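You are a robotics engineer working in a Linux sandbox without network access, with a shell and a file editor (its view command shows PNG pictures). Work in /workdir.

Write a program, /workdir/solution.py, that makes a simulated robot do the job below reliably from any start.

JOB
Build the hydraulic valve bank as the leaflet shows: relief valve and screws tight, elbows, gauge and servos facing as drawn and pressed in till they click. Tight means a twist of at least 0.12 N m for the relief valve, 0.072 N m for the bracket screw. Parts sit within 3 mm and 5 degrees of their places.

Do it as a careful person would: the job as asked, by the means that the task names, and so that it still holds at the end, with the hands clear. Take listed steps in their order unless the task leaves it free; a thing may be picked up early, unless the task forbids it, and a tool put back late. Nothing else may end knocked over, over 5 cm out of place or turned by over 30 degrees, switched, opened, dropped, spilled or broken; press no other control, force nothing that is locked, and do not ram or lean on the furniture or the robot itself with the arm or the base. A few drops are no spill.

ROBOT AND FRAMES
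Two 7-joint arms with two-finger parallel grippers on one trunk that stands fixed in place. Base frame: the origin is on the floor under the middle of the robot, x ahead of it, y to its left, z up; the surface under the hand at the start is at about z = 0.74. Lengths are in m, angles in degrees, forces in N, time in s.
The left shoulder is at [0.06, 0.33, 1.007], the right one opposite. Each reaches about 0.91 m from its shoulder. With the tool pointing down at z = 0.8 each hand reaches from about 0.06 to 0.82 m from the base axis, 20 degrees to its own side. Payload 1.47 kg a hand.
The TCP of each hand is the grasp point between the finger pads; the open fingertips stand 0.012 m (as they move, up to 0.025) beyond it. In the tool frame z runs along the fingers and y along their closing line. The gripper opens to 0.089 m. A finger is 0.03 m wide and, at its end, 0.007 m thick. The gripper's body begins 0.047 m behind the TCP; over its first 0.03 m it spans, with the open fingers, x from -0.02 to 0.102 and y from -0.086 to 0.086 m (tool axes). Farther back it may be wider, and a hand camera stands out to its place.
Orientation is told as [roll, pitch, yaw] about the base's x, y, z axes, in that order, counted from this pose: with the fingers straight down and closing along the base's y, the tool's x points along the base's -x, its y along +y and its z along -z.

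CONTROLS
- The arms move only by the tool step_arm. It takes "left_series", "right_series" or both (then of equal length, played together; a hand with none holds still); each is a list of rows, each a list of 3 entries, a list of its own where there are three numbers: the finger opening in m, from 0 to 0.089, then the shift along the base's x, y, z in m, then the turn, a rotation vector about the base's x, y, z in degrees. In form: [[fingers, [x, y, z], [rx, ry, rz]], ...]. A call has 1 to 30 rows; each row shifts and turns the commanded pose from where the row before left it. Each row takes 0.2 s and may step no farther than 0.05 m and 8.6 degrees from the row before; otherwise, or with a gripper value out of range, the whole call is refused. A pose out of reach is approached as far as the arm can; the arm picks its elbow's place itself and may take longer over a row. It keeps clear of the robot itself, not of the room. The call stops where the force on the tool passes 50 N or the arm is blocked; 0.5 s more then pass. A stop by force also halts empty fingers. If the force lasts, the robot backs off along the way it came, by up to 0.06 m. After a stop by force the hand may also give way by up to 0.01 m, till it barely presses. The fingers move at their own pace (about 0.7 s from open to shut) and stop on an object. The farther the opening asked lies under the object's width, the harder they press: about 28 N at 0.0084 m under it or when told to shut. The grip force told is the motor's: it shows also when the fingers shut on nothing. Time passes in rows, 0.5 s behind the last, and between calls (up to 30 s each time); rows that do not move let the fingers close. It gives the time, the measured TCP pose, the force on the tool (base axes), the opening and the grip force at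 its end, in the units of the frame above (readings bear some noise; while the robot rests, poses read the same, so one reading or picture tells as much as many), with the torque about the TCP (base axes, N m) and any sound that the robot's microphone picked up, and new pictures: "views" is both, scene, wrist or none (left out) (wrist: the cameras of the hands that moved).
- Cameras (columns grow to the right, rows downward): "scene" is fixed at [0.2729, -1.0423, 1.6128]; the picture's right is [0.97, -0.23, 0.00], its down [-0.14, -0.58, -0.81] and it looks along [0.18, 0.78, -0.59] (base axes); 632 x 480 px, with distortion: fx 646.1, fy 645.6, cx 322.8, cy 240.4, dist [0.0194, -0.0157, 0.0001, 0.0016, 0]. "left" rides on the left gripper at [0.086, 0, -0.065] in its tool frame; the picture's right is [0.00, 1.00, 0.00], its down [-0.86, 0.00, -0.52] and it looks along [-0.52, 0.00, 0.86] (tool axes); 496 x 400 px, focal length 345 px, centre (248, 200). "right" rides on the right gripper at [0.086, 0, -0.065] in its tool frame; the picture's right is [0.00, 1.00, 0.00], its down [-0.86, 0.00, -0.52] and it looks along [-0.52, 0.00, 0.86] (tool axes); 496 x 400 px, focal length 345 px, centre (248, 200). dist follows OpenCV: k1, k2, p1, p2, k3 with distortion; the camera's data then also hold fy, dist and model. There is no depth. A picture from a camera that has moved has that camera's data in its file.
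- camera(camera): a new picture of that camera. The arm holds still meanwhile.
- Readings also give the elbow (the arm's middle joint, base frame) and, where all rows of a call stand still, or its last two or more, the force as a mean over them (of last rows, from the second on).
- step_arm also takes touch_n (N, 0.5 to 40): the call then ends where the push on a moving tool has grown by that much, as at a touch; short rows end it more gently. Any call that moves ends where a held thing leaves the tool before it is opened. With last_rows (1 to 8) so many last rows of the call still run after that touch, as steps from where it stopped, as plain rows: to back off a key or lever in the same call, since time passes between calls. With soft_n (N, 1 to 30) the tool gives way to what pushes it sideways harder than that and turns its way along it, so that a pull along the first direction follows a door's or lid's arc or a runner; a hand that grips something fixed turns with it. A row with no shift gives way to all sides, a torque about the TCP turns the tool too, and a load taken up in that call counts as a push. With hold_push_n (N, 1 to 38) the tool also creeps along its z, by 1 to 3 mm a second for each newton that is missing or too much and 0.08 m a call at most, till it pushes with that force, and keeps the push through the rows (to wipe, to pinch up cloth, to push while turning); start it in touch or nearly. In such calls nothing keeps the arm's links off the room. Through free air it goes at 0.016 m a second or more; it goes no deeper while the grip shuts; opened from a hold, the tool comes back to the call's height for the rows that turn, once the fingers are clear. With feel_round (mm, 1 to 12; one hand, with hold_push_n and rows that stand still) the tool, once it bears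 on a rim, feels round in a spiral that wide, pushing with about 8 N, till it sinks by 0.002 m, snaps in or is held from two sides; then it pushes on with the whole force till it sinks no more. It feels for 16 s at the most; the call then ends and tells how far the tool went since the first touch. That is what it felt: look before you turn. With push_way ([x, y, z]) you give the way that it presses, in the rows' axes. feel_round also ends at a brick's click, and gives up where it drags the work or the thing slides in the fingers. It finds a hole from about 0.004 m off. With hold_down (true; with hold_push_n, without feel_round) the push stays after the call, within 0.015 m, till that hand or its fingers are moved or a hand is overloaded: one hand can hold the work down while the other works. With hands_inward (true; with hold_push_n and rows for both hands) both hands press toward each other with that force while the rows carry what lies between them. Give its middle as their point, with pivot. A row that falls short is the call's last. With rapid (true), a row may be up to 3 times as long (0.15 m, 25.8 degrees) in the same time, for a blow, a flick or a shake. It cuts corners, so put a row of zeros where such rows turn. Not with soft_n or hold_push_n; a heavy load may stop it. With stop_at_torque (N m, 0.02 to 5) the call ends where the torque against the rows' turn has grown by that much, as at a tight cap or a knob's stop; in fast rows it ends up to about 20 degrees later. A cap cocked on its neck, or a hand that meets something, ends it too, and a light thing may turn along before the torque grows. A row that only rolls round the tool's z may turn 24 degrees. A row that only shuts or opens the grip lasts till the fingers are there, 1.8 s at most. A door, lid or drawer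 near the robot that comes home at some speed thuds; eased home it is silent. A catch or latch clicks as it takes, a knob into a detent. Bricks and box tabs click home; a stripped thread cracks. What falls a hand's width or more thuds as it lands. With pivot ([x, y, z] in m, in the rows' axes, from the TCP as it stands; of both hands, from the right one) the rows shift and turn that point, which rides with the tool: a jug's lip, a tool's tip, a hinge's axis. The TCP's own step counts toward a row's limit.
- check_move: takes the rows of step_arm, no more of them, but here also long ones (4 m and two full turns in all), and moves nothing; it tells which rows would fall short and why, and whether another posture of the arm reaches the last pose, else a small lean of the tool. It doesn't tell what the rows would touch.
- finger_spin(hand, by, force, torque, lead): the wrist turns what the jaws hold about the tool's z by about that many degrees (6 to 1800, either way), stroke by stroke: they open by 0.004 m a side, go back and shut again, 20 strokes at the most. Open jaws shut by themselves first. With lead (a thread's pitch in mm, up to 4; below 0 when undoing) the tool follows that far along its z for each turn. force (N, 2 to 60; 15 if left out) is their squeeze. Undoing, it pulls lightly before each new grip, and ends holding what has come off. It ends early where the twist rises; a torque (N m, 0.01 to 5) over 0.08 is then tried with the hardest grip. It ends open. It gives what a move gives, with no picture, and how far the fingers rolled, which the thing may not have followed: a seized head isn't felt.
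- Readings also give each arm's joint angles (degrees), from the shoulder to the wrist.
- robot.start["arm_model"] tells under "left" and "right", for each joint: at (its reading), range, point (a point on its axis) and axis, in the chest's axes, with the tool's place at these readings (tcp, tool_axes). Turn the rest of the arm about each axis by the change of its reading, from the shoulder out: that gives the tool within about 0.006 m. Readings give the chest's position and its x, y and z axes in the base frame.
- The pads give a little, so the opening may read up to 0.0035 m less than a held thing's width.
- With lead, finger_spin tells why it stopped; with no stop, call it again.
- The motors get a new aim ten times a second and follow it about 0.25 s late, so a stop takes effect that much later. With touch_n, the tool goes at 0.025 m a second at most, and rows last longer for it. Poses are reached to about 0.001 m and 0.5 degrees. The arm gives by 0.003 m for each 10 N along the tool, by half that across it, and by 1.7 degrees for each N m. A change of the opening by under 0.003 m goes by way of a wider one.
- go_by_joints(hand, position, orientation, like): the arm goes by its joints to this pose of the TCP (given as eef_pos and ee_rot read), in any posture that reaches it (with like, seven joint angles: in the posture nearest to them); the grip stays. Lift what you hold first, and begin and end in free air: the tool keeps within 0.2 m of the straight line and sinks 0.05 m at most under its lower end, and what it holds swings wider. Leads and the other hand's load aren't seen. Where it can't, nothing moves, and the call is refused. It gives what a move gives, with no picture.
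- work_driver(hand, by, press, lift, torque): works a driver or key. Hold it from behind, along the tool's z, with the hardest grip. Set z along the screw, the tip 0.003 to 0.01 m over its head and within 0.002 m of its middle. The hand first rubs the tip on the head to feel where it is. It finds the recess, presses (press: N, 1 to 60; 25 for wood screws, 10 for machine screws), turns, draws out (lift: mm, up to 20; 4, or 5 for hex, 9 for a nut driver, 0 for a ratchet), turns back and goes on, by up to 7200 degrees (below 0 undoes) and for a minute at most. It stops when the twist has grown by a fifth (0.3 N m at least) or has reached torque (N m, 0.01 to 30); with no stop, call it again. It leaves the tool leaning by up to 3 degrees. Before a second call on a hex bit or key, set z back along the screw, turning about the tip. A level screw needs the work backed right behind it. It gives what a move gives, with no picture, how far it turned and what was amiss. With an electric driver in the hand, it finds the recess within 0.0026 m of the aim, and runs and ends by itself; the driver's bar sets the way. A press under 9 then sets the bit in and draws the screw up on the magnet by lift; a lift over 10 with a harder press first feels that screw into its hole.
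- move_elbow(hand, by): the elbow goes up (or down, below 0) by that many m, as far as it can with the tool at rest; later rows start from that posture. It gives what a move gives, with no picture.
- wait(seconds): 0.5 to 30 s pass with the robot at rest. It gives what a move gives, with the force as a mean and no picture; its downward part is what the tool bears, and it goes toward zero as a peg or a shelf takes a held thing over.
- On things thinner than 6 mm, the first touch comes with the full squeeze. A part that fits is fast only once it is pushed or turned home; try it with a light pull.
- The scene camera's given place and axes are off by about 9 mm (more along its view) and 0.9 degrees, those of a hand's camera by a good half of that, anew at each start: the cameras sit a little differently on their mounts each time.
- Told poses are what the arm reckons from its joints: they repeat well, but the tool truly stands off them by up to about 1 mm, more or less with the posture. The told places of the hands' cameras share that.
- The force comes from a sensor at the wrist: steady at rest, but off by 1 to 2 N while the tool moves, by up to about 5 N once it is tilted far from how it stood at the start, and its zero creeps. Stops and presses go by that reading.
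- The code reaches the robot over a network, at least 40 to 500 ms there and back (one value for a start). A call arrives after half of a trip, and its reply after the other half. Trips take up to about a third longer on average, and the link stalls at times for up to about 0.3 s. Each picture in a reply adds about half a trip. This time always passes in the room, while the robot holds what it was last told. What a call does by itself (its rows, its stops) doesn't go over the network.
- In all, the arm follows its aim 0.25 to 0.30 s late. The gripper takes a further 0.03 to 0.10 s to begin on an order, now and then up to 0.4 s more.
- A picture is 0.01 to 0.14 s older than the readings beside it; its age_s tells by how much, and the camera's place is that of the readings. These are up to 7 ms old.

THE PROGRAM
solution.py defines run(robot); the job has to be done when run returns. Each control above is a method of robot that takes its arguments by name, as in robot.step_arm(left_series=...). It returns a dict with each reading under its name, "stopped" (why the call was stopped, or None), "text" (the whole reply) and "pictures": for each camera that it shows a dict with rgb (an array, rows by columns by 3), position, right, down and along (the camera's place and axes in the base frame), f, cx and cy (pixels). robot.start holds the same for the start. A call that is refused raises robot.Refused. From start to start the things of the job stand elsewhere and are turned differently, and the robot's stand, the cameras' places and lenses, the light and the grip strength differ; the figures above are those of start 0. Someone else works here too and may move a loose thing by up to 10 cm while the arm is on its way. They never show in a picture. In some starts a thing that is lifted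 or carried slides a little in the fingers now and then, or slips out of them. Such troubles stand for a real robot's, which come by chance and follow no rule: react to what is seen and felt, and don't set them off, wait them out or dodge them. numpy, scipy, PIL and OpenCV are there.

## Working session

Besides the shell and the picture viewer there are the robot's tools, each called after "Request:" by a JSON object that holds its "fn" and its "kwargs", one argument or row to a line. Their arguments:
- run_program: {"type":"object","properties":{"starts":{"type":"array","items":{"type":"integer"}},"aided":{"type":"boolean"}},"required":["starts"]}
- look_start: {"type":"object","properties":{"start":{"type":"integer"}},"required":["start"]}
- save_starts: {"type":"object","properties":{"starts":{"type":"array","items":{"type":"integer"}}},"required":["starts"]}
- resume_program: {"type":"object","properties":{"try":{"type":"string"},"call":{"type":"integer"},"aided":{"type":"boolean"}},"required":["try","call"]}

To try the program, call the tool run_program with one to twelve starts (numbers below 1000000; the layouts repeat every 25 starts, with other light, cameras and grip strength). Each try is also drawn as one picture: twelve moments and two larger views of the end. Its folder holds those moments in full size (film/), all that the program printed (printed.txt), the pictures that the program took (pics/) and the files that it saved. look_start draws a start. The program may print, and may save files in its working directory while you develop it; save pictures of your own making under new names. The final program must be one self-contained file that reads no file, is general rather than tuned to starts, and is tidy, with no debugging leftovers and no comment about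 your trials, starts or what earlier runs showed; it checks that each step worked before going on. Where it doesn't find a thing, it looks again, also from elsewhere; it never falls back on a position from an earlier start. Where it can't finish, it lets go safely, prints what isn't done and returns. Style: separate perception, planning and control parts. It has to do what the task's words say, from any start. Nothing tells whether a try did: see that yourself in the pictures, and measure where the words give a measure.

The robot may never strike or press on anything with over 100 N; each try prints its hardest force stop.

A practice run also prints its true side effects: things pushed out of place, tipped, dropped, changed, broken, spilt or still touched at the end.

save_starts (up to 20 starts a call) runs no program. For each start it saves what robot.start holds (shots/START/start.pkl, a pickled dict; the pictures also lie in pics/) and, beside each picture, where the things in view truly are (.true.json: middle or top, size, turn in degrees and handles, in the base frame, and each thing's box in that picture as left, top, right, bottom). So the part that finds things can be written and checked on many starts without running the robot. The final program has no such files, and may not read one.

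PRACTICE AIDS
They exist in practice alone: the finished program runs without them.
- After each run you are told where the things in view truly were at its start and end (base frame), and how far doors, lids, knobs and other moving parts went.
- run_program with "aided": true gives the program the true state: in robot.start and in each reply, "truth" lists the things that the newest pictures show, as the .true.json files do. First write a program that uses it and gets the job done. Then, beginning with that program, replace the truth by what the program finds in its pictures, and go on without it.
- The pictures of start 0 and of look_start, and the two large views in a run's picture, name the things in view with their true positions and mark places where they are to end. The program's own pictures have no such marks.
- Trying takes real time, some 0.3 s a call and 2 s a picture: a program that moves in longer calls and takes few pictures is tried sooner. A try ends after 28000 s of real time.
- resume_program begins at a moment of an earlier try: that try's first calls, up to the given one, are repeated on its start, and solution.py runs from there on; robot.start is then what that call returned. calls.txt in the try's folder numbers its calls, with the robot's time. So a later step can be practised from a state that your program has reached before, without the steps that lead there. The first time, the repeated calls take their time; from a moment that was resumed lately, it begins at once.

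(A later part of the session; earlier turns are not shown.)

```bash
cd /workdir && cat src/d_search.py
```

```text
PLAN_CELL = 2 * MM
PLAN = np.moveaxis(np.mgrid[-0.1:1.1:PLAN_CELL, -0.9:0.8:PLAN_CELL], 0, -1)
FLAT = (3, 3, 0.4, 0.5, 0.5, 10)
LEANING = (4, 4, 4, 20, 20, 20)
LEAST_MERIT = 0.42
RACK_HEIGHT = 23 * MM
TALLEST = 0.23


@dataclass(eq=False)
class Thing:
    kind: Kind
    pose: np.ndarray
    merit: float = 0.0
    sure: bool = False  # it has been seen from close by
    failures: int = 0

    @property
    def middle(self):
        return apply(self.pose, self.kind.shape.middle)


def plan_cells(points, cell=PLAN_CELL):
    """Where points are on the plan of the bench, as pixels of a map."""
    return ((points[..., :2] - PLAN[0, 0] + (PLAN_CELL - cell) / 2) / cell)[..., ::-1]


def on_plan(view, image, height):
    """An image (0 to 1) laid onto the plan at a height over the bench, and where the view reaches."""
    steps = np.array([Y * PLAN_CELL, X * PLAN_CELL, np.r_[PLAN[0, 0], TABLE + height] - view.eye])
    lens = np.array([[view.focal, 0, view.centre[0]], [0, view.focal, view.centre[1]], [0, 0, 1]])
    depth = (TABLE + height - view.eye[2]) / np.minimum(view.falls, -1e-3)
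    reached = (depth > 0) & (depth < view.free)
    layers = np.dstack([image * reached, reached]).astype(np.float32)
    return cv2.warpPerspective(layers, lens @ (steps @ view.axes).T, PLAN.shape[1::-1], flags=cv2.WARP_INVERSE_MAP | cv2.INTER_LINEAR)


def votes(views, image_of, height):
    """For each cell of the plan, the mean of what the views show there at a height, and how many reach it."""
    total = sum(on_plan(view, image_of(view), height) for view in views)
    return total[..., 0] / np.maximum(total[..., 1], 1), total[..., 1]


def blurred(plan, radius):
    return cv2.GaussianBlur(plan, (0, 0), radius / PLAN_CELL)


def bench_outline(views):
    """The corners of the bench top, as cells of the plan."""
    yellow = votes(views, lambda view: (view.shown == BENCH) & (view.colour[..., 1] - view.colour[..., 0] > -0.05), 0)[0]
    top = cv2.morphologyEx(np.uint8(blurred(yellow, 4 * MM) > 0.55), cv2.MORPH_OPEN, np.ones((9, 9)))
    _, patches, sizes, _ = cv2.connectedComponentsWithStats(top)
    return cv2.convexHull(cv2.findNonZero(np.uint8(patches == 1 + sizes[1:, cv2.CC_STAT_AREA].argmax())))[:, 0]


def filled(outline):
    return cv2.fillConvexPoly(np.zeros(PLAN.shape[:2], np.uint8), cv2.convexHull(np.int32(outline)), 1)


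def furniture_heights(views, outline, unknown):
    """How high racks, the leaflet and other things stand over each cell. Small ones count as `unknown` high."""
    def footprint(colours, height):
        taken = votes(views, lambda view: np.isin(view.shown, colours), height)[0]
        clear = votes(views, lambda view: view.shown == BENCH, height)[0]
        return cv2.morphologyEx(np.uint8(taken > 2.5 * clear + 0.05) & on_bench, cv2.MORPH_OPEN, np.ones((3, 3)))

    origin = plan_cells(np.zeros(3))
    on_bench = cv2.erode(filled(np.vstack([outline, origin + 4 * (outline - origin)])), np.ones((7, 7)))
    heights = np.float32(RACK_HEIGHT * (footprint([WOOD], 12 * MM) | footprint([WOOD], 20 * MM)))
    foreign = cv2.morphologyEx(footprint(range(BRASS, GREY), 6 * MM), cv2.MORPH_OPEN, np.ones((5, 5)))
    for contour in cv2.findContours(foreign, cv2.RETR_EXTERNAL, cv2.CHAIN_APPROX_SIMPLE)[0]:
        corners = PLAN[tuple(cv2.approxPolyDP(cv2.convexHull(contour), 2, True)[:, 0, ::-1].T)]
        sides = np.roll(corners, -1, 0) - corners
        inward = unit(sides[:, ::-1] * [1, -1])
        front = np.argmax(norm(sides) * (inward * unit(corners)).sum(1))
        if norm(sides[front]) > 0.15:
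            behind = filled(plan_cells(np.vstack([corners, corners + 0.3 * inward[front]])))
            heights = np.maximum(heights, behind * np.clip((PLAN - corners[front]) @ inward[front] * 2.2 + 0.015, 0, 0.33))
        else:
            heights = np.maximum(heights, filled(contour[:, 0]) * unknown)
    return np.float32(heights)


def resting(kind, ups, step, floor=0):
    """Poses of a thing that lies with these directions up, its mark over the origin."""
    turns = np.vstack([turn(Z, np.arange(0, 1 if kind.round and not any(up[:2]) else 360, step))
                       @ Rotation.align_vectors([Z], [unit(np.array(up, float))])[0].as_matrix() for up in ups])
    places = -turns @ np.multiply(kind.mark[:3], MM)
    places[:, 2] = TABLE + floor * MM - (turns[:, 2] @ kind.shape.corners.T).min(1)
    return pose(turns, places)


def all_round(kind):
    """Directions all round a thing, some 30 degrees apart."""
    return [turn(Z, yaw) @ turn(Y, pitch) @ Z for pitch in range(0, 181, 30)
            for yaw in np.linspace(0, 360, 1 if kind.round else 1 + int(11 * np.sin(np.radians(pitch))), endpoint=False)]


def best_views(views, point, most=4):
    """The nearest views of a point; all by one camera, where that has two."""
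    seeing = sorted((view for view in views if view.sees(point + 12 * MM * np.array([X, -X, Y, -Y])).sum() > 2),
                    key=lambda view: norm(view.eye - point))
    for view in seeing:
        same = [other for other in seeing if other.camera is view.camera]
        if len(same) > 1:
            return same[:most]
    return seeing[:most]


def weigh(kind, where, views, apart=True):
    """A thing at this pose, with how well the views bear it out (1 at best). One that lies `apart` has bench round it."""
    shape = kind.shape
    score, area = np.sum([view.match(shape, where, grain=32) for view in views], 0)[:, 0]
    offsets, sharpness = np.hstack([view.edge_offsets(shape, where, 0)[2:] for view in views])
    if not (area and len(offsets)):
        return Thing(kind, where)
    merit = 0.5 + 0.5 * score / (SUREST * (area + 0.03 * len(views) * (shape.radius / MM) ** 2))
    merit *= min(1, 0.25 + 0.5 * np.mean(sharpness * np.exp(-(offsets / 1.5) ** 2)))
    if apart:
        around = np.concatenate([view.surroundings(shape, where) for view in views] + [[BENCH]])
        own = np.isin(around, (DARK, PALE) if kind.colour == GREY else kind.colour)
        merit *= np.clip(0.5 + np.isin(around, (BENCH, WOOD, MIRROR)).mean(), 0, 1) * max(0, 1 - 2.5 * own.mean())
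    return Thing(kind, where, merit)


def fit_at(kind, spot, views, floors):
    """The pose that explains the views best, of a thing whose mark is near a spot."""
    def best(poses, rises, keep, play):
        across = np.linspace(-1, 1, 7) * np.clip(0.9 * kind.mark[3], 6, 18)
        shifts = np.array(list(itertools.product(across, across, rises))) * MM
        found = search(kind.shape, shifted(poses, spot * [1, 1, 0]), views, shifts, keep)
        return max((weigh(kind, refine(kind.shape, where, views, play), views) for where in found), key=merit_of)

    step = np.clip(0.35 / kind.shape.radius, 5, 20)
    thing = best(np.vstack([resting(kind, kind.rests, step, floor) for floor in floors]), (0,), 3, FLAT)
    if len(views) < 2 or len(kind.rests) < 2 or kind is SCREW or thing.merit < 0.15:
        return thing
    leaning = weigh(kind, refine(kind.shape, thing.pose, views, LEANING), views)
    if leaning.merit < 0.68:
        leaning = max(leaning, best(resting(kind, all_round(kind), 30), (0, 5, 10), 8, LEANING), key=merit_of)
    if leaning.merit < thing.merit + 0.03:
        return thing
    sunk = max(0, TABLE - apply(leaning.pose, kind.shape.corners)[:, 2].min())
    return weigh(kind, refine(kind.shape, shifted(leaning.pose, sunk * Z), views, (3, 3, 0.3, 2, 2, 5), reaches=(4, 0, 0)), views)


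def merit_of(thing):
    return thing.merit


def find(kind, count, views, area, floors=()):
    """Up to so many things of a kind, the surest first. `area` weighs the plan's cells; what is found is painted out."""
    radius, found, fits = kind.mark[3] * MM, [], []
    height = apply(resting(kind, kind.rests[:1], 360, kind.floors[0])[0], np.multiply(kind.mark[:3], MM))[2] - TABLE
    share = votes(views, lambda view: view.chance(kind.colour), height)[0]
    strength = (blurred(share, 0.6 * radius) - 1.5 * blurred(share, radius + 12 * MM) * (kind is not PLATE)) * area
    peaks = (strength == cv2.dilate(strength, np.ones((7, 7)))) & (strength > 0.03)
    for spot in PLAN[peaks][np.argsort(-strength[peaks])][:count + 4]:
        spot = np.r_[spot, TABLE + height]
        near = [view for view in views if view.sees(spot)] if kind is STAND else best_views(views, spot)
        if near and all(norm(spot - other.middle) > 8 * MM for other in fits):
            fits.append(fit_at(kind, spot, near, kind.floors + floors))
            fits[-1].merit *= lookup(area, plan_cells(spot))
    for thing in sorted(fits, key=merit_of, reverse=True):
        if thing.merit > LEAST_MERIT and len(found) < count and all(norm(thing.middle - other.middle) > 9 * MM for other in found):
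            found.append(kind is GAUGE and read_dial(thing, views) or thing)
            for view in views:
                view.paint_out(kind.shape, thing.pose)
    return found


def follow(thing, views, play, reach=6, axes=np.eye(3), apart=True):
    """A thing found again near where it was, within `reach` mm along the first two of `axes`."""
    across = np.linspace(-reach, reach, 9) * MM
    shifts = np.array(list(itertools.product(across, across, [0]))) @ axes.T
    starts = [thing.pose] + search(thing.kind.shape, [thing.pose], views, shifts, 1)
    fits = [weigh(thing.kind, refine(thing.kind.shape, where, views, play, axes), views, apart) for where in starts]
    return fits[1] if fits[1].merit > fits[0].merit + 0.02 else fits[0]


def read_dial(gauge, views):
    """The gauge with its pose turned about its axis as the needle shows, or None where no view has the dial."""
    angles = np.arange(0, 360, 1.5)
    ring = turn(Z, angles) @ X
    points = apply(gauge.pose, ((ring[:, None] * np.linspace(3, 9, 9)[:, None] + 19.3 * Z) * MM).reshape(-1, 3))
    seeing = [view for view in views if angle_between(view.eye - gauge.middle, gauge.pose[:3, 2]) < 62 and view.sees(points).all()]
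    if not seeing:
        return None
    view = min(seeing, key=lambda other: norm(other.eye - gauge.middle))
    grey = sample(view.rgb.mean(2), view.project(points)[0].reshape(len(angles), -1, 2))
    dark = np.sort(np.median(grey) - grey, 1)[:, :7].mean(1)
    weight = np.clip(dark - 0.5 * dark.max(), 0, None) * (abs(wrap(angles - angles[dark.argmax()])) < 20)
    return Thing(GAUGE, gauge.pose @ pose(turn(Z, heading(weight @ ring) - NEEDLE)), gauge.merit)


def find_held(part, view, reach):
    """A part between the fingers, found again. Its pose is in the tool's frame."""
    closing = view.tool[:3, 1]
    side = unit(np.cross(closing, Z))
    axes = np.transpose([side, np.cross(closing, side), closing])
    found = follow(Thing(part.kind, view.tool @ part.pose), [view], (0.7, 2.5, 0.25, 0.7, 0.7, 3), reach, axes, apart=False)
    return Thing(part.kind, inverse(view.tool) @ found.pose, found.merit)


def find_seated(kind, seat_pose, views):
    """A part standing in its seat, at whatever height and turn."""
    turns = np.zeros(1) if kind.round else np.arange(0, 360, 180 if kind in (SERVO, PLATE) else 10)
    start, = search(kind.shape, seat_pose @ pose(turn(Z, turns)), views, np.outer(np.arange(0, 9, 1.5) * MM, Z), 1)
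    return weigh(kind, refine(kind.shape, start, views, (0.5, 0.5, 3, 2, 2, 6)), views, apart=False)


class Workbench:
    """What is known of the bench: its furniture, the loose parts, and the block with what is fitted to it."""

    def __init__(self):
        self.outline = self.stand = self.block = None
        self.furniture = np.full(PLAN.shape[:2], TALLEST, np.float32)
        self.loose = []
        self.fitted = {}

    def missing(self, kind):
        wanted = sum(seat.kind is kind and seat not in self.fitted for seat in SEATS)
        return wanted - sum(thing.kind is kind for thing in self.loose)

    def seat_pose(self, seat):
        return pose(upright(self.block.pose[:3, :3]), apply(self.block.pose, np.multiply(seat.place, MM)))

    def fit(self, seat, place):
        """Notes a part in its seat, at a pose in the block's frame; None takes it out."""
        self.fitted[seat] = place
        self.fitted = {seat: place for seat, place in self.fitted.items() if place is not None}
        parts = [solid.moved(place) for seat, place in self.fitted.items() for solid in seat.kind.shape.solids]
        self.block = Thing(replace(BLOCK, shape=Shape(BLOCK.shape.solids + parts)), self.block.pose)

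    def area(self):
        """How likely each cell is to hold a part."""
        area = np.float32(cv2.dilate(filled(self.outline), np.ones((7, 7))))
        if self.block:
            area *= np.clip(1.9 - 2 * norm(PLAN - self.block.middle[:2]), 0.5, 1)
        return area

    def cleared(self, views, spared=None):
        """Copies of the views in which the known things hide what is behind them and count for nothing."""
        views = [view.behind(self.stand.kind.shape, self.stand.pose) if self.stand else view for view in views]
        views = [view.copy() for view in views]
        for thing, view in itertools.product([self.block] + self.loose, views):
            if thing and thing is not spared:
                view.paint_out(thing.kind.shape, thing.pose)
        return views

    def survey(self, views):
        """Takes in the whole bench anew."""
        kind = self.block.kind if self.block else BLOCK
        self.outline, self.loose, self.block, self.stand = bench_outline(views), [], None, None
        self.block, = find(kind, 1, self.cleared(views), self.area()) or [None]
        self.stand, = find(STAND, 1, self.cleared(views), self.area()) or [None]
        views = self.cleared(views)
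        for kind in PARTS:
            self.loose += find(kind, self.missing(kind), views, self.area()) if self.missing(kind) else []
        for thing in self.loose:
            thing.sure = thing.kind in (SPOOL, COUPLING, RELIEF) and thing.pose[2, 2] > 0.995
        self.furniture = furniture_heights(views, self.outline, 0.06 if self.stand else TALLEST)
        for plate in (thing for thing in self.loose if thing.kind is PLATE):
            hollow = filled(plan_cells(apply(plate.pose, box((-41, 41), (-42, 42), (0, 1), WOOD).corners))) > 0
            self.furniture[hollow & (abs(self.furniture - RACK_HEIGHT) < MM)] = 5 * MM

    def search(self, kind, views):
        """Looks for the missing parts of a kind, also on top of the racks and of the block."""
        found = find(kind, self.missing(kind), self.cleared(views), self.area(), (BLOCK_TOP,))
        self.loose += found
        return found

    def follow_block(self, views):
        """Finds the block again near where it was, and tells whether it is there."""
        level = pose(turn(Z, heading(self.block.pose[:3, 0])), np.r_[self.block.pose[:2, 3], TABLE + BLOCK_TOP * MM])
        found = follow(Thing(self.block.kind, level), views, (3, 3, 1.5, 0.7, 0.7, 3), 8, apart=False)
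        if found.merit > LEAST_MERIT:
            self.block = found
        return found.merit > LEAST_MERIT

    def heights(self, spared=None):
        """The height of all that stands on the bench, on a plan with cells of 1 mm."""
        heights = cv2.resize(self.furniture, None, fx=2, fy=2, interpolation=cv2.INTER_NEAREST) + TABLE
        things = [thing for thing in [self.block, self.stand] + self.loose if thing and thing is not spared]
        solids = [apply(thing.pose, solid.corners) for thing in things for solid in thing.kind.shape.solids]
        tops = np.zeros_like(heights)
        for corners in sorted(solids, key=lambda points: points[:, 2].max()):
            cv2.fillConvexPoly(tops, cv2.convexHull(np.int32(plan_cells(corners, MM) * 16)), corners[:, 2].max(), shift=4)
        return np.maximum(heights, tops)
```

```bash
cd /workdir && cat src/a_geometry.py src/b_models.py
```

```text
"""Builds the hydraulic valve bank as its leaflet shows.

The file has five parts: geometry, models of the things, perception, planning and control.
Poses are 4 x 4 matrices in the base frame, in metres; shapes are written in millimetres.
"""
import contextlib
import copy
import functools
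import itertools
from dataclasses import dataclass, replace

import cv2
import numpy as np
from scipy.optimize import least_squares
from scipy.spatial.transform import Rotation

# ======================================================================================
# Geometry
# ======================================================================================

MM = 0.001
TABLE = 0.74
X, Y, Z = np.eye(3)
TOOL_DOWN = np.diag([-1.0, 1.0, -1.0])


def turn(axis, degrees):
    """Rotation matrices about an axis; `degrees` may be an array."""
    k = np.cross(np.eye(3), axis)
    a = np.radians(degrees)[..., None, None]
    return np.eye(3) + np.sin(a) * k + (1 - np.cos(a)) * (k @ k)


def pose(rotation=np.eye(3), position=(0, 0, 0)):
    """Poses from rotations and positions, broadcast against each other."""
    rotation, position = np.asarray(rotation), np.asarray(position)
    out = np.zeros(np.broadcast_shapes(rotation.shape[:-2], position.shape[:-1]) + (4, 4))
    out[..., :3, :3], out[..., :3, 3], out[..., 3, 3] = rotation, position, 1
    return out


def shifted(poses, by):
    return pose(position=by) @ poses


def inverse(poses):
    back = np.swapaxes(poses[..., :3, :3], -1, -2)
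    return pose(back, -(back @ poses[..., :3, 3:])[..., 0])


def apply(poses, points):
    """Points (n x 3, or one) carried by one pose or by several."""
    moved = np.asarray(points) @ np.swapaxes(poses[..., :3, :3], -1, -2)
    return moved + (poses[..., None, :3, 3] if np.ndim(points) > 1 else poses[..., :3, 3])


def norm(vectors):
    return np.linalg.norm(vectors, axis=-1)


def unit(vectors):
    return vectors / np.maximum(norm(vectors), 1e-12)[..., None]


def rotvec(rotation):
    return Rotation.from_matrix(rotation).as_rotvec()


def angle_between(a, b):
    return np.degrees(np.arccos(np.clip((unit(a) * unit(b)).sum(-1), -1, 1)))


def heading(vector):
    return np.degrees(np.arctan2(vector[..., 1], vector[..., 0]))


def wrap(degrees):
    return (degrees + 180) % 360 - 180


def upright(rotation):
    """The nearest rotation whose z axis points straight up."""
    return Rotation.align_vectors([Z], [rotation[:, 2]])[0].as_matrix() @ rotation

# ======================================================================================
# Models of the things
# ======================================================================================

NOTHING, BENCH, WOOD, BRASS, ORANGE, RED, BLUE, PURPLE, GREEN, DARK, PALE, GREY, MIRROR = range(-1, 12)


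class Solid:
    """A convex outline (counter-clockwise) drawn out along the z of `axes`."""

    def __init__(self, outline, heights, colour, axes=np.eye(3)):
        n = len(outline)
        here, after = np.arange(n), np.roll(np.arange(n), -1)
        corners = np.array([[x, y, z] for z in heights for x, y in outline]) * MM
        normals = np.vstack([unit(np.cross(corners[after] - corners[here], Z)), -Z, Z])
        self.offsets = (normals * corners[np.r_[here, 0, n]]).sum(1)
        self.corners, self.normals, self.colour = corners @ axes.T, normals @ axes.T, colour
        self.ends = self.corners[np.c_[np.r_[here, here + n, after], np.r_[after, after + n, after + n]]]
        self.sides = self.normals[np.c_[np.r_[here, here, here], np.r_[here * 0 + n, here * 0 + n + 1, after]]]

    def moved(self, where):
        solid, rotation = copy.copy(self), where[:3, :3].T
        solid.corners, solid.ends = apply(where, self.corners), self.ends @ rotation + where[:3, 3]
        solid.normals, solid.sides = self.normals @ rotation, self.sides @ rotation
        solid.offsets = self.offsets + solid.normals @ where[:3, 3]
        return solid


def box(xs, ys, zs, colour, axes=np.eye(3)):
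    (x0, x1), (y0, y1) = sorted(xs), sorted(ys)
    return Solid([(x0, y0), (x1, y0), (x1, y1), (x0, y1)], zs, colour, axes)


def rod(radius, zs, colour, at=(0, 0), axes=np.eye(3)):
    angles = np.radians(np.arange(0, 360, 22.5))
    return Solid(np.c_[np.cos(angles), np.sin(angles)] * radius * 1.013 + at, zs, colour, axes)


class Shape:
    """A body made of solids, each of one colour."""

    def __init__(self, solids):
        self.solids = solids
        most = max(len(s.offsets) for s in solids)
        self.normals = np.array([np.resize(s.normals, (most, 3)) for s in solids], np.float32)
        self.offsets = np.array([np.resize(s.offsets, most) for s in solids], np.float32)
        self.colours = np.array([s.colour for s in solids])
        self.corners = np.vstack([s.corners for s in solids])
        self.ends = np.vstack([s.ends for s in solids])
        self.sides = np.vstack([s.sides for s in solids])
        self.middle = (self.corners.min(0) + self.corners.max(0)) / 2
        self.radius = norm(self.corners - self.middle).max()

    def cast(self, origin, rays):
        """How far along each ray the body is met, and in which colour."""
        gaps = (self.offsets - self.normals @ origin).T.astype(np.float32)[..., None]
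        slopes = np.swapaxes(self.normals, 0, 1) @ rays.T.astype(np.float32) + np.float32(1e-12)
        with np.errstate(divide="ignore", invalid="ignore"):
            steps = gaps / slopes
        enter = np.where(slopes < 0, steps, 0).max(0)
        enter[enter >= np.where(slopes < 0, np.inf, steps).min(0)] = np.inf
        depth = enter.min(0)
        return depth, np.where(np.isfinite(depth), self.colours[enter.argmin(0)], NOTHING)

    def depth_inside(self, points):
        """How deep points lie in the body; below 0 outside it."""
        return (self.offsets - np.tensordot(np.float32(points), self.normals, (-1, -1))).min(-1).max(-1)

    def skin(self, spacing):
        """Points spread over the whole surface."""
        grid = np.stack(np.meshgrid(*map(np.arange, self.corners.min(0), self.corners.max(0), [spacing] * 3)), -1).reshape(-1, 1, 3)
        depths = self.offsets - np.tensordot(grid[:, 0], self.normals, (-1, -1))
        point, solid = np.nonzero(abs(depths.min(2)) < spacing / 2)
        face = depths[point, solid].argmin(1)
        faces = grid[point, 0] + self.normals[solid, face] * depths[point, solid, face, None]
        points = np.vstack([self.corners, self.edge_points(spacing)[0], faces])
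        points = points[abs(self.depth_inside(points)) < 0.1 * MM]
        return points[np.unique(np.round(points / spacing * 1.5), axis=0, return_index=True)[1]]

    def edge_points(self, spacing, chosen=slice(None)):
        """Points spread along the edges, and the edges' directions there."""
        start, run = self.ends[chosen, 0], self.ends[chosen, 1] - self.ends[chosen, 0]
        counts = np.maximum(1, np.round(norm(run) / spacing)).astype(int)
        edge = np.repeat(np.arange(len(counts)), counts)
        part = (np.arange(len(edge)) - (np.cumsum(counts) - counts)[edge] + 0.5) / counts[edge]
        return start[edge] + part[:, None] * run[edge], unit(run)[edge]

    def outline(self, eye, spacing):
        """Points on the edges that are turned toward `eye`."""
        return self.edge_points(spacing, ((self.sides * (eye - self.ends[:, :1])).sum(2) > 0).any(1))


@dataclass(eq=False)
class Kind:
    """A kind of thing. Its z axis points up when it is fitted."""
    name: str
    shape: Shape
    colour: int                  # the colour that it is spotted by,
    mark: tuple                  # where the patch of that colour is, and its radius
    rests: tuple = ((0, 0, 1),)  # its directions that may point up when it lies on the bench
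    round: bool = False
    floors: tuple = (0,)         # heights over the bench that it may lie at


ALONG_Y = turn(X, -90)
BLOCK_TOP = 21.3
POSTS = ((-67, 50), (67, 50))
BORES = ((-36, 38), (0, 38), (36, 38))

BLOCK = Kind("valve block", Shape([
    box((-80, 80), (-14, 60.3), (-BLOCK_TOP, -0.3), MIRROR), box((-80, 80), (-14, 60.3), (-0.3, 0), PALE),
    *[solid for x, colour in ((-61, RED), (61, BLUE)) for solid in (
        rod(10.9, (0, 0.05), colour, (x, 0)), rod(6.4, (0, 0.1), PALE, (x, 0)), rod(3.3, (0, 0.15), DARK, (x, 0)))],
    *[rod(5.1, (0, 32), MIRROR, at) for at in POSTS],
    *[rod(5.3, (0, 0.1), DARK, at) for at in BORES],
    rod(4.4, (0, 0.1), DARK, (21, 0)), rod(3.4, (0, 0.1), DARK, (-21, 0)),
    *[rod(3.5, (60.3, 71), BRASS, (x + side, 11.4), ALONG_Y) for x, _ in BORES for side in (-7, 7)]]),
    BLUE, (61, 0, 0, 10))

STAND = Kind("tool stand", Shape([
    box((-57, 140), (-33, 33), (0, 70), MIRROR), rod(11, (90, 126), BRASS), rod(14, (126, 195), BRASS),
    box((68, 98), (-15, 30), (70, 116), MIRROR), box((64, 102), (-21, 21), (116, 225), GREEN)]),
    BRASS, (0, 0, 155, 14))

PLATE = Kind("servo plate", Shape([
    box((-44.4, 44.4), (-23.6, -16.4), (0, 4), GREEN), box((-44.4, 44.4), (15.6, 23.6), (0, 4), GREEN),
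    box((-27.6, -8.2), (-23.6, 23.6), (0, 4), GREEN), box((8.2, 27.6), (-23.6, 23.6), (0, 4), GREEN),
    Solid([(44.4, -23.6), (52, -23.6), (77.5, -8.8), (77.5, 23.6), (44.4, 23.6)], (0, 4), GREEN),
    Solid([(-44.4, 23.6), (-77.5, 23.6), (-77.5, -8.8), (-52, -23.6), (-44.4, -23.6)], (0, 4), GREEN),
    *[rod(3.2, (4, 4.1), MIRROR, (x, 4.1)) for x, _ in POSTS]]),
    GREEN, (0, 3, 4, 40), floors=(14, 4))

SERVO = Kind("servo", Shape([
    box((-7.25, 7.25), (-14.6, 14.6), (-8.2, 21), DARK), box((-7.25, 7.25), (-21, 21), (0, 2.1), DARK),
    box((-7.4, 7.4), (-14.75, 14.75), (6.8, 14.8), PURPLE),
    rod(2.7, (-14, -8.2), BRASS, (0, -7.1)), rod(4.2, (21, 21.2), PALE, (0, -7.1))]),
    PURPLE, (0, 0, 10.8, 10), ((1, 0, 0), (-1, 0, 0), (0, 0, -1)))

RED_ELBOW, BLUE_ELBOW = (Kind(name + " elbow", Shape([
    rod(2.8, (-10, 0), BRASS), box((-5.9, 5.9), (-5.9, 5.9), (0, 9.5), BRASS), box((-5.9, 5.9), (-5.9, 5.9), (9.5, 18), colour),
    rod(4.2, (-12, -5.9), BRASS, (0, -11.7), ALONG_Y), rod(5.4, (-15, -12), colour, (0, -11.7), ALONG_Y)]),
    colour, (0, -3, 13, 7), ((1, 0, 0), (-1, 0, 0), (0, -1, 0), (0, 0, -1))) for name, colour in (("red", RED), ("blue", BLUE)))

GAUGE = Kind("gauge", Shape([
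    rod(2.8, (-9, 0), BRASS), rod(5, (0, 7), BRASS), rod(13.6, (6.9, 7), PALE),
    rod(13.8, (7, 19), MIRROR), rod(12.5, (19, 19.1), PALE)]),
    PALE, (0, 0, 16, 12), ((0, 0, 1), (0, 0, -1), (1, 0, 0)), round=True)

RELIEF = Kind("relief valve", Shape([rod(3.8, (-8, 0), BRASS), rod(6.3, (0, 8), BRASS), rod(11.2, (8, 20), DARK)]),
              DARK, (0, 0, 14, 11), ((0, 0, 1), (0, 0, -1), (1, 0, 0), (16, 0, 7.4)), round=True)

SPOOL = Kind("spool", Shape([rod(4.8, (-16, 0), BRASS), rod(7.3, (0, 10.5), BRASS), rod(3, (10.5, 16.2), BRASS)]),
             BRASS, (0, 0, 2, 8), ((0, 0, 1), (16, 0, 2.5)), round=True)

COUPLING = Kind("coupling", Shape([rod(7.4, (0, 16.5), ORANGE), rod(3, (-0.05, 16.55), MIRROR)]),
                ORANGE, (0, 0, 8, 8), ((0, 0, 1), (1, 0, 0)), round=True)

SCREW = Kind("bracket screw", Shape([rod(2.4, (-12, 0), GREY), rod(4.5, (0, 4), GREY)]),
             GREY, (0, 0, 1, 4), ((0, 0, 1), (0, 0, -1), (12, 0, 2.1)), round=True)

PARTS = (PLATE, SERVO, RED_ELBOW, BLUE_ELBOW, COUPLING, RELIEF, GAUGE, SPOOL, SCREW)
NEEDLE = -138


@dataclass(eq=False)
class Seat:
    """A place on the block, in mm, and the kind of part that belongs there."""
    name: str
    kind: Kind
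    place: tuple


def row(kind, y, z):
    return [Seat(f"{kind.name} {n + 1}", kind, (x, y, z)) for n, (x, _) in enumerate(BORES)]


PLATE_TOP = 36.8
SEATS = (
    Seat("relief valve", RELIEF, (21, 0, 0)), *row(SPOOL, 38, 0), *row(COUPLING, 38, 10.5),
    Seat("blue elbow", BLUE_ELBOW, (61, 0, 0)), Seat("red elbow", RED_ELBOW, (-61, 0, 0)), Seat("gauge", GAUGE, (-21, 0, 0)),
    Seat("servo plate", PLATE, (0, 45.8, PLATE_TOP - 4)),
    *[Seat(f"bracket screw {n + 1}", SCREW, (x, y, PLATE_TOP)) for n, (x, y) in enumerate(POSTS)],
    *row(SERVO, 45.2, PLATE_TOP))

CAMERA_PLACE = np.array([0.086, 0, -0.065])
CAMERA_PITCH = 31.13
CAMERA_AXES = turn(Y, -CAMERA_PITCH) @ turn(Z, 90)
FINGER_HALF_WIDTH = 15.7


def finger_reach(gap):
    """How far the fingertips stand beyond the TCP at this opening."""
    return np.sqrt(0.055 ** 2 - (gap / 2 - 0.009) ** 2) - 0.0305


def finger_solids(gap):
    """Tip, shank, knuckle and links of each finger."""
    g, tip, width = gap / 2 / MM, finger_reach(gap) / MM, (-FINGER_HALF_WIDTH, FINGER_HALF_WIDTH)
    solids = []
    for s in (-1, 1):
        link = [(s * y, z) for y, z in ((g + 2, tip - 42), (8, -47), (8, -70), (g + 44, -70), (g + 44, -48), (g + 17, tip - 36))]
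        solids += [box(width, (s * g, s * (g + 7)), (tip - 12, tip), DARK),
                   box(width, (s * g, s * (g + 13)), (tip - 42, tip - 11), DARK),
                   box((-18, 18), (s * (g + 2), s * (g + 19)), (tip - 54, tip - 30), DARK),
                   Solid(cv2.convexHull(np.float32(link))[:, 0], (-16, 16), DARK, np.array([Y, Z, X]).T)]
    return solids


HAND_BODY = Shape([
    Solid([(-21, -47), (-26, -80), (-39, -110), (-39, -160), (39, -160), (39, -110), (27, -47)], (-55, 55), PALE, turn(X, 90)),
    box((-59, -30), (-25, 25), (-127, -83), DARK),
    Solid([(30, -115), (30, -135), (104, -112), (116, -88), (82, -62), (68, -80)], (-18, 18), DARK, turn(X, 90)),
    rod(41, (-290, -160), PALE)])
```

```bash
cd /workdir && cat src/c_views.py
```

```text
# ======================================================================================
# Perception
# ======================================================================================

# Each material's log(red/green), log(green/blue) and log(brightness) against the bench's: mean, spread, share.
PALETTE = (
    (BENCH, (0.00, -0.01, 0.07), (0.023, 0.040, 0.13), 10.5),
    (BENCH, (0.03, 0.03, -0.19), (0.023, 0.038, 0.25), 1.8),
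    (WOOD, (0.14, 0.08, -0.43), (0.037, 0.076, 0.33), 0.5),
    (WOOD, (0.20, 0.15, -0.39), (0.033, 0.062, 0.17), 0.9),
    (WOOD, (0.22, 0.24, -0.92), (0.039, 0.074, 0.34), 0.6),
    (BRASS, (0.09, 0.35, -0.02), (0.062, 0.194, 0.30), 0.2),
    (BRASS, (0.18, 0.68, -0.36), (0.034, 0.148, 0.21), 0.5),
    (BRASS, (0.25, 0.99, -0.53), (0.041, 0.209, 0.25), 0.3),
    (ORANGE, (0.54, 0.70, -0.65), (0.033, 0.128, 0.25), 0.4),
    (ORANGE, (0.45, 0.42, -0.36), (0.044, 0.112, 0.22), 0.6),
    (RED, (0.80, -0.18, -0.68), (0.135, 0.044, 0.17), 0.3),
    (RED, (1.05, -0.11, -0.90), (0.104, 0.046, 0.12), 0.6),
    (RED, (0.82, 0.10, -1.23), (0.158, 0.109, 0.31), 0.2),
    (BLUE, (-0.16, -0.45, -0.55), (0.133, 0.267, 0.53), 0.1),
    (BLUE, (-0.48, -0.80, -0.40), (0.091, 0.061, 0.15), 0.9),
    (PURPLE, (0.58, -1.11, -1.04), (0.060, 0.060, 0.27), 0.8),
    (PURPLE, (0.41, -0.80, -0.88), (0.176, 0.227, 0.49), 0.2),
    (GREEN, (-0.54, 0.18, -0.31), (0.239, 0.195, 0.29), 0.2),
    (GREEN, (-1.01, 0.35, -0.33), (0.072, 0.043, 0.15), 0.8),
    (DARK, (0.02, -0.07, -1.13), (0.055, 0.164, 0.29), 0.6),
    (DARK, (-0.08, -0.24, -0.90), (0.030, 0.045, 0.20), 1.4),
    (PALE, (-0.10, -0.24, 0.29), (0.020, 0.033, 0.20), 1.9),
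    (PALE, (-0.07, -0.17, -0.27), (0.028, 0.041, 0.33), 0.3))
SUREST = 3.0
FAR = 9.0


def sample(image, pixels):
    """Values of an image between its pixels."""
    flat = pixels.reshape(len(pixels), -1, 2).astype(np.float32)
    values = cv2.remap(image, flat, None, cv2.INTER_LINEAR, borderMode=cv2.BORDER_REPLICATE)
    return values.reshape(pixels.shape[:-1] + image.shape[2:])


def lookup(image, pixels, *more):
    """Values of an image at the nearest pixels; the border stands for all beyond it."""
    u = np.clip(np.rint(pixels[..., 0]), 0, image.shape[1] - 1).astype(int)
    v = np.clip(np.rint(pixels[..., 1]), 0, image.shape[0] - 1).astype(int)
    return image[(v, u) + more]


def log_colour(rgb, scale=1.0):
    logs = np.log(rgb / scale + 0.06)
    return np.stack([logs[..., 0] - logs[..., 1], logs[..., 1] - logs[..., 2], logs[..., 1]], -1)


class Camera:
    """A hand camera: how it truly sits on its mount, and how the bench looks to it."""

    def __init__(self):
        self.mount = np.zeros(6)
        self.bench = np.float32([160, 136, 100])

    def learn_bench(self, views):
        """Takes the yellowest of the common colours for the bench's."""
        rgb = np.vstack([cv2.resize(view.rgb[:280], None, fx=0.25, fy=0.25, interpolation=cv2.INTER_AREA) for view in views])
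        rgb = rgb[(rgb.min(2) > 35) & (rgb.max(2) < 250)]
        tints, bins = np.log(rgb[:, :2] / rgb[:, 1:]), np.arange(-0.3, 0.9, 0.01)
        counts = cv2.GaussianBlur(np.histogram2d(*tints.T, bins=(bins, bins))[0], (0, 0), 1.5)
        peaks = (counts == cv2.dilate(counts, np.ones((5, 5)))) & (counts > 0.03 * counts.max())
        common = bins[np.argwhere(peaks)] + 0.005
        tint = common[np.argmax(common @ [-1.2, 1] + 0.02 * np.log(counts[peaks]))]
        self.bench = np.median(rgb[norm(tints - tint) < 0.03], 0)

    @staticmethod
    def finger_edges(gap):
        """Points on the sharp edges of both fingers, and the edges' directions, in the tool frame."""
        edges = (((-14.7, 0, -25), (-14.7, 0, -4), 10), ((-11, 0, 0), (11, 0, 0), 10),
                 ((15.7, 3, -0.75), (15.7, 6, -0.75), 5), ((15.7, 7, -2), (15.7, 7, -9), 6))
        points = np.vstack([np.linspace(a, b, n) for a, b, n in edges]) * MM + [0, gap / 2, finger_reach(gap)]
        ways = np.vstack([np.tile(unit(np.subtract(b, a)), (n, 1)) for a, b, n in edges])
        return np.vstack([points, points * [1, -1, 1]]), np.vstack([ways, ways * [-1, 1, -1]])

    def calibrate(self, views):
        """Finds the mount's error from where the fingers show in pictures at several openings."""
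        def project(view, points, mount):
            local = (points - CAMERA_PLACE - mount[:3]) @ CAMERA_AXES @ Rotation.from_rotvec(mount[3:]).as_matrix()
            return local[..., :2] / local[..., 2:] * view.focal + view.centre

        def edges(view, mount):
            points, ways = self.finger_edges(view.gap)
            pixels = project(view, points, mount)
            return points, pixels, unit(project(view, points + 1e-4 * ways, mount) - pixels)[:, ::-1] * [1, -1]

        def measure(view, reach):
            points, pixels, out = edges(view, self.mount)
            grey, steps, out = view.rgb.mean(2), np.arange(-reach, reach + 0.1, 0.25), out[:, None]
            line = pixels[:, None] + steps[:, None] * out
            rise = sample(grey, line + 0.75 * out) - sample(grey, line - 0.75 * out)
            rise *= sample(grey, line - 2.5 * out) < 0.6 * sample(grey, line + 2.5 * out)
            weight = np.clip(rise - 0.6 * rise.max(1, keepdims=True), 1e-9, None)
            found = pixels + out[:, 0] * (weight @ steps / weight.sum(1))[:, None]
            return view, points, found, out[:, 0] * (rise.max(1, keepdims=True) > 6)

        def misses(mount):
            return np.concatenate([((project(view, points, mount) - found) * out).sum(1)
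                                   for view, points, found, out in measured] + [mount[3:] * 120])

        shifts = np.array(list(itertools.product(np.arange(-15, 16) * MM, repeat=3)))
        contrast = 0
        for view in views:
            grey = np.log(cv2.GaussianBlur(view.rgb.mean(2), (0, 0), 1.5) + 10)
            points, _, out = edges(view, np.zeros(6))
            pixels = project(view, points - shifts[:, None], np.zeros(6))
            contrast += np.clip(sample(grey, pixels + 3 * out) - sample(grey, pixels - 3 * out), -0.5, 0.5).sum(1)
        self.mount = np.r_[shifts[contrast.argmax()], 0, 0, 0]
        for reach in (5, 3, 2.5):
            measured = [measure(view, reach) for view in views]
            self.mount = least_squares(misses, self.mount, x_scale=MM, loss="soft_l1", f_scale=0.4).x


class View:
    """One picture of a hand camera. Depths are counted along the camera's axis."""

    def __init__(self, camera, picture, tool, gap):
        self.camera, self.tool, self.gap = camera, tool, gap
        self.rgb = np.asarray(picture["rgb"], np.float32)
        self.told_axes = np.transpose([picture["right"], picture["down"], picture["along"]])
        self.focal, self.centre = picture["f"], np.array([picture["cx"], picture["cy"]]) - 0.5
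        self.size = np.array(self.rgb.shape[1::-1])

    def develop(self):
        """Places the view by the camera's calibration and weighs each pixel's colour."""
        self.eye = apply(self.tool, CAMERA_PLACE + self.camera.mount[:3])
        self.axes = self.told_axes @ Rotation.from_rotvec(self.camera.mount[3:]).as_matrix()
        self.free = np.pad(np.full(self.size[::-1] - 4, FAR, np.float32), 2)
        self.free = self.behind(Shape(finger_solids(self.gap)), self.tool).free
        self.falls = np.float32(self.rays(np.mgrid[:self.size[0], :self.size[1]].T)[..., 2])
        self.odds = self.colour_odds()
        return self

    def colour_odds(self):
        """Log odds of each material at each pixel, reckoned against the bench nearby."""
        def spread(image):
            small = cv2.resize(image, None, fx=0.125, fy=0.125, interpolation=cv2.INTER_AREA)
            return cv2.resize(cv2.GaussianBlur(small, (0, 0), 4), tuple(self.size))

        rgb = cv2.GaussianBlur(self.rgb, (0, 0), 0.6)
        colour = log_colour(rgb, self.camera.bench)
        like_bench = np.exp(-(colour[..., 0] / 0.06) ** 2 - (colour[..., 1] / 0.1) ** 2) * (self.free == FAR)
        level = rgb[..., 1] / self.camera.bench[1]
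        usual = ((like_bench * level).sum() + 500) / (like_bench.sum() + 500)
        light = (spread(like_bench * level) + 0.03 * usual) / (spread(like_bench) + 0.03)
        self.colour = colour = log_colour(rgb, self.camera.bench * light[..., None].astype(np.float32))
        weights = np.full((MIRROR + 1,) + level.shape, 1e-6, np.float32)
        for material, mean, width, share in PALETTE:
            distance = (((colour - np.float32(mean)) / np.float32(width)) ** 2).sum(-1)
            weights[material] += share / np.prod(width) * (1 + distance / 8) ** -5.5
        total = weights.sum(0)
        self.shown = weights.argmax(0).astype(np.uint8)
        weights[GREY] = 8 * (weights[DARK] + weights[PALE])
        odds = np.log(weights / (np.maximum(total - weights, 0) + 0.02))
        odds[GREY] = np.log(weights[GREY] / (np.maximum(total - weights[GREY] / 8, 0) + 0.02))
        odds[MIRROR] = 0
        odds = np.clip(odds, -SUREST, SUREST)
        return np.ascontiguousarray(np.moveaxis(odds, 0, -1), np.float16)

    def copy(self):
        view = copy.copy(self)
        view.odds, view.shown = self.odds.copy(), self.shown.copy()
        return view

    def chance(self, colour):
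        return 1 / (1 + np.exp(-1.5 * np.float32(self.odds[..., colour])))

    def project(self, points):
        local = (points - self.eye) @ self.axes
        depth = np.maximum(local[..., 2], 1e-3)
        return local[..., :2] / depth[..., None] * self.focal + self.centre, depth

    def rays(self, pixels):
        return (pixels - self.centre) / self.focal @ self.axes[:, :2].T + self.axes[:, 2]

    def on_plane(self, pixels, height):
        rays = self.rays(pixels)
        return self.eye + rays * ((height - self.eye[2]) / np.minimum(rays[..., 2], -1e-3))[..., None]

    def sees(self, points):
        pixels, depth = self.project(points)
        return depth < lookup(self.free, pixels)

    def cast(self, shape, where, pixels):
        rays = self.rays(pixels.reshape(-1, 2)) @ where[:3, :3]
        depth, colour = shape.cast(apply(inverse(where), self.eye), rays)
        return depth.reshape(pixels.shape[:-1]), colour.reshape(pixels.shape[:-1])

    def frame(self, shape, where):
        """The corners of the pixel box round a body."""
        pixels = self.project(apply(where, shape.corners))[0]
        return np.clip([pixels.min(0) - 2, pixels.max(0) + 3], 0, self.size).astype(int)

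    def behind(self, shape, where):
        """This view with all that a body hides left out."""
        view = copy.copy(self)
        (left, top), (right, bottom) = self.frame(shape, where)
        if right > left and bottom > top:
            depth = self.cast(shape, where, np.mgrid[left:right:2, top:bottom:2].T + 0.5)[0]
            depth = cv2.erode(np.minimum(depth, FAR).repeat(2, 0).repeat(2, 1), np.ones((3, 3)))[:bottom - top, :right - left]
            view.free = self.free.copy()
            view.free[top:bottom, left:right] = np.minimum(self.free[top:bottom, left:right], depth)
        return view

    def drawing(self, shape, where, border):
        """A body's colours in the pixels round it, and those pixels."""
        low, high = self.frame(shape, where)
        (left, top), (right, bottom) = np.maximum(low - border, 0), np.minimum(high + border, self.size)
        stride = 1 + (right - left) * (bottom - top) // 15000
        depth, colour = (layer.repeat(stride, 0).repeat(stride, 1)[:bottom - top, :right - left] for layer in
                         self.cast(shape, where, np.mgrid[left:right:stride, top:bottom:stride].T + (stride - 1) / 2))
        return colour, np.s_[top:bottom, left:right]

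    def surroundings(self, shape, where):
        """The materials that show just outside a body's outline."""
        width = int(np.clip(2.5 * MM * self.focal / self.project(apply(where, shape.middle))[1], 3, 8))
        colour, window = self.drawing(shape, where, width)
        apart = cv2.distanceTransform(np.uint8(colour == NOTHING), cv2.DIST_L2, 3)
        return self.shown[window][(apart > width / 3) & (apart <= width) & (self.free[window] == FAR)]

    def paint_out(self, shape, where):
        """Makes the pixels that a body explains count for nothing else."""
        colour, window = self.drawing(shape, where, 5)
        shown = self.shown[window]
        for own in np.unique(colour[colour != NOTHING]):
            explained = (cv2.dilate(np.uint8(colour == own), np.ones((9, 9))) > 0) & ((shown == own) | (shown >= DARK))
            self.odds[window][explained], shown[explained] = np.r_[np.full(MIRROR, -SUREST / 2), 0], MIRROR

    def match(self, shape, where, shifts=np.zeros((1, 3)), grain=20):
        """For each shift of a body, the summed odds of its colours and the area in sight, in square mm."""
        middle = apply(where, shape.middle)
        centre, distance = self.project(middle)
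        pixels = self.project(apply(where, shape.corners))[0]
        (left, top), (right, bottom) = pixels.min(0), pixels.max(0)
        step = np.sqrt((right - left) * (bottom - top)) / grain
        pixels = np.mgrid[left + step / 2:right:step, top + step / 2:bottom:step].reshape(2, -1).T
        depth, colour = self.cast(shape, where, pixels)
        telling = (colour != NOTHING) & (colour != MIRROR)
        moved, farther = self.project(middle + shifts)
        pixels = pixels[telling] + (moved - centre)[:, None]
        seen = depth[telling] + (farther - distance)[:, None] < lookup(self.free, pixels)
        area = (step * distance / self.focal / MM) ** 2
        return (lookup(self.odds, pixels, colour[telling]) * seen).sum(1, np.float32) * area, seen.sum(1) * area

    def edge_offsets(self, shape, where, reach):
        """Points on a body's outlines, their normals in the picture, and how far off the picture has them.

        With a reach (pixels) the materials' odds tell; without, the nearest step in colour does.
        """
        distance = self.project(apply(where, shape.middle))[1]
        spacing = max(2.5 * distance / self.focal, shape.radius / 14)
        points, ways = shape.outline(apply(inverse(where), self.eye), spacing)
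        points, ways = apply(where, points), ways @ where[:3, :3].T
        pixels, depth = self.project(points)
        normals = unit(self.project(points + 1e-4 * ways)[0] - pixels)[:, ::-1] * [1, -1]
        beside = pixels[:, None] + np.array([[-0.5], [0.5]]) * normals[:, None]
        nearest, colours = self.cast(shape, where, beside)
        keep = (colours[:, 0] != colours[:, 1]) & (nearest.min(1) > depth - 4.5 * MM)
        keep &= lookup(self.free, pixels[:, None] + np.array([[-2], [2]]) * normals[:, None]).min(1) > depth - 2 * MM
        points, pixels, normals, depth = points[keep], pixels[keep], normals[keep], depth[keep]
        if not len(points):
            return points, normals, depth, depth

        def line(steps):
            return pixels[:, None] + steps[:, None] * normals[:, None]

        if reach:
            stride = max(1, reach / 4)
            steps = np.arange(-4, 5)
            colours = self.cast(shape, where, line(np.arange(-8.5, 9) * stride))[1]
            colours[colours == NOTHING] = MIRROR
            spots = line(np.arange(-4.5, 5) * stride)
            seen = lookup(self.free, spots) > depth[:, None] - 2 * MM
            score = np.transpose([(lookup(self.odds, spots, colours[:, 4 - k:14 - k]) * seen).sum(1, np.float32) for k in steps])
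            chance = np.exp((score - score.max(1, keepdims=True)) / 2)
            chance /= chance.sum(1, keepdims=True)
            offset = chance @ steps
            doubt = chance @ steps ** 2 - offset ** 2
            return points, normals, offset * stride, np.clip(1 / (doubt + 0.5) - 0.14, 0, None) / stride ** 2
        steps = np.arange(-2.5, 2.6, 0.5)
        profile = sample(self.rgb, line(np.arange(-3, 3.1, 0.5)))
        slopes = profile[:, 2:] - profile[:, :-2]
        slope = (slopes * unit(slopes[:, 3:-3].sum(1))[:, None]).sum(2)
        peak = (slope * np.exp(-(steps / 3) ** 2)).max(1)
        chance = np.clip(slope * np.exp(-(steps / 4) ** 2) - 0.55 * peak[:, None], 1e-9, None)
        return points, normals, chance @ steps / chance.sum(1), 3 * peak ** 2 / (peak ** 2 + 200)


def refine(shape, where, views, play, axes=np.eye(3), reaches=(6, 4, 4, 0, 0, 0)):
    """Draws a body's outlines onto the pictures.

    `play` tells how far it may be off along the columns of `axes` (mm) and about them (degrees).
    """
    stiffness = 1 / np.r_[np.multiply(play[:3], MM), np.radians(play[3:])] ** 2
    total = np.zeros(6)
    for reach in reaches:
        pivot = apply(where, shape.middle)
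        rows, offsets, weights = [], [], []
        for view in views:
            points, normals, offset, weight = view.edge_offsets(shape, where, reach)
            pixels, depth = view.project(points)
            slant = -((pixels - view.centre) * normals).sum(1)
            pull = np.c_[normals * view.focal, slant] @ view.axes.T / depth[:, None]
            rows.append(np.c_[pull @ axes, np.cross(points - pivot, pull) @ axes])
            offsets.append(offset)
            weights.append(weight * 0.25)
        rows, offsets, weights = np.vstack(rows), np.concatenate(offsets), np.concatenate(weights)
        step, trust = np.zeros(6), 1
        for _ in range(4):
            weighted = rows.T * weights * trust
            step = np.linalg.solve(weighted @ rows + np.diag(stiffness), weighted @ offsets - stiffness * total)
            trust = 1 / (1 + ((rows @ step - offsets) / (reach / 3 or 0.6)) ** 2)
        total += step
        rotation = Rotation.from_rotvec(axes @ step[3:]).as_matrix()
        where = pose(rotation, pivot + axes @ step[:3] - rotation @ pivot) @ where
    return where


def search(shape, poses, views, shifts, keep):
    """The poses, each at its best shift, that explain the pictures best."""
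    scores = np.array([sum(view.match(shape, where, shifts)[0] for view in views) for where in poses])
    return [shifted(poses[i], shifts[scores[i].argmax()]) for i in np.argsort(-scores.max(1))[:keep]]
```

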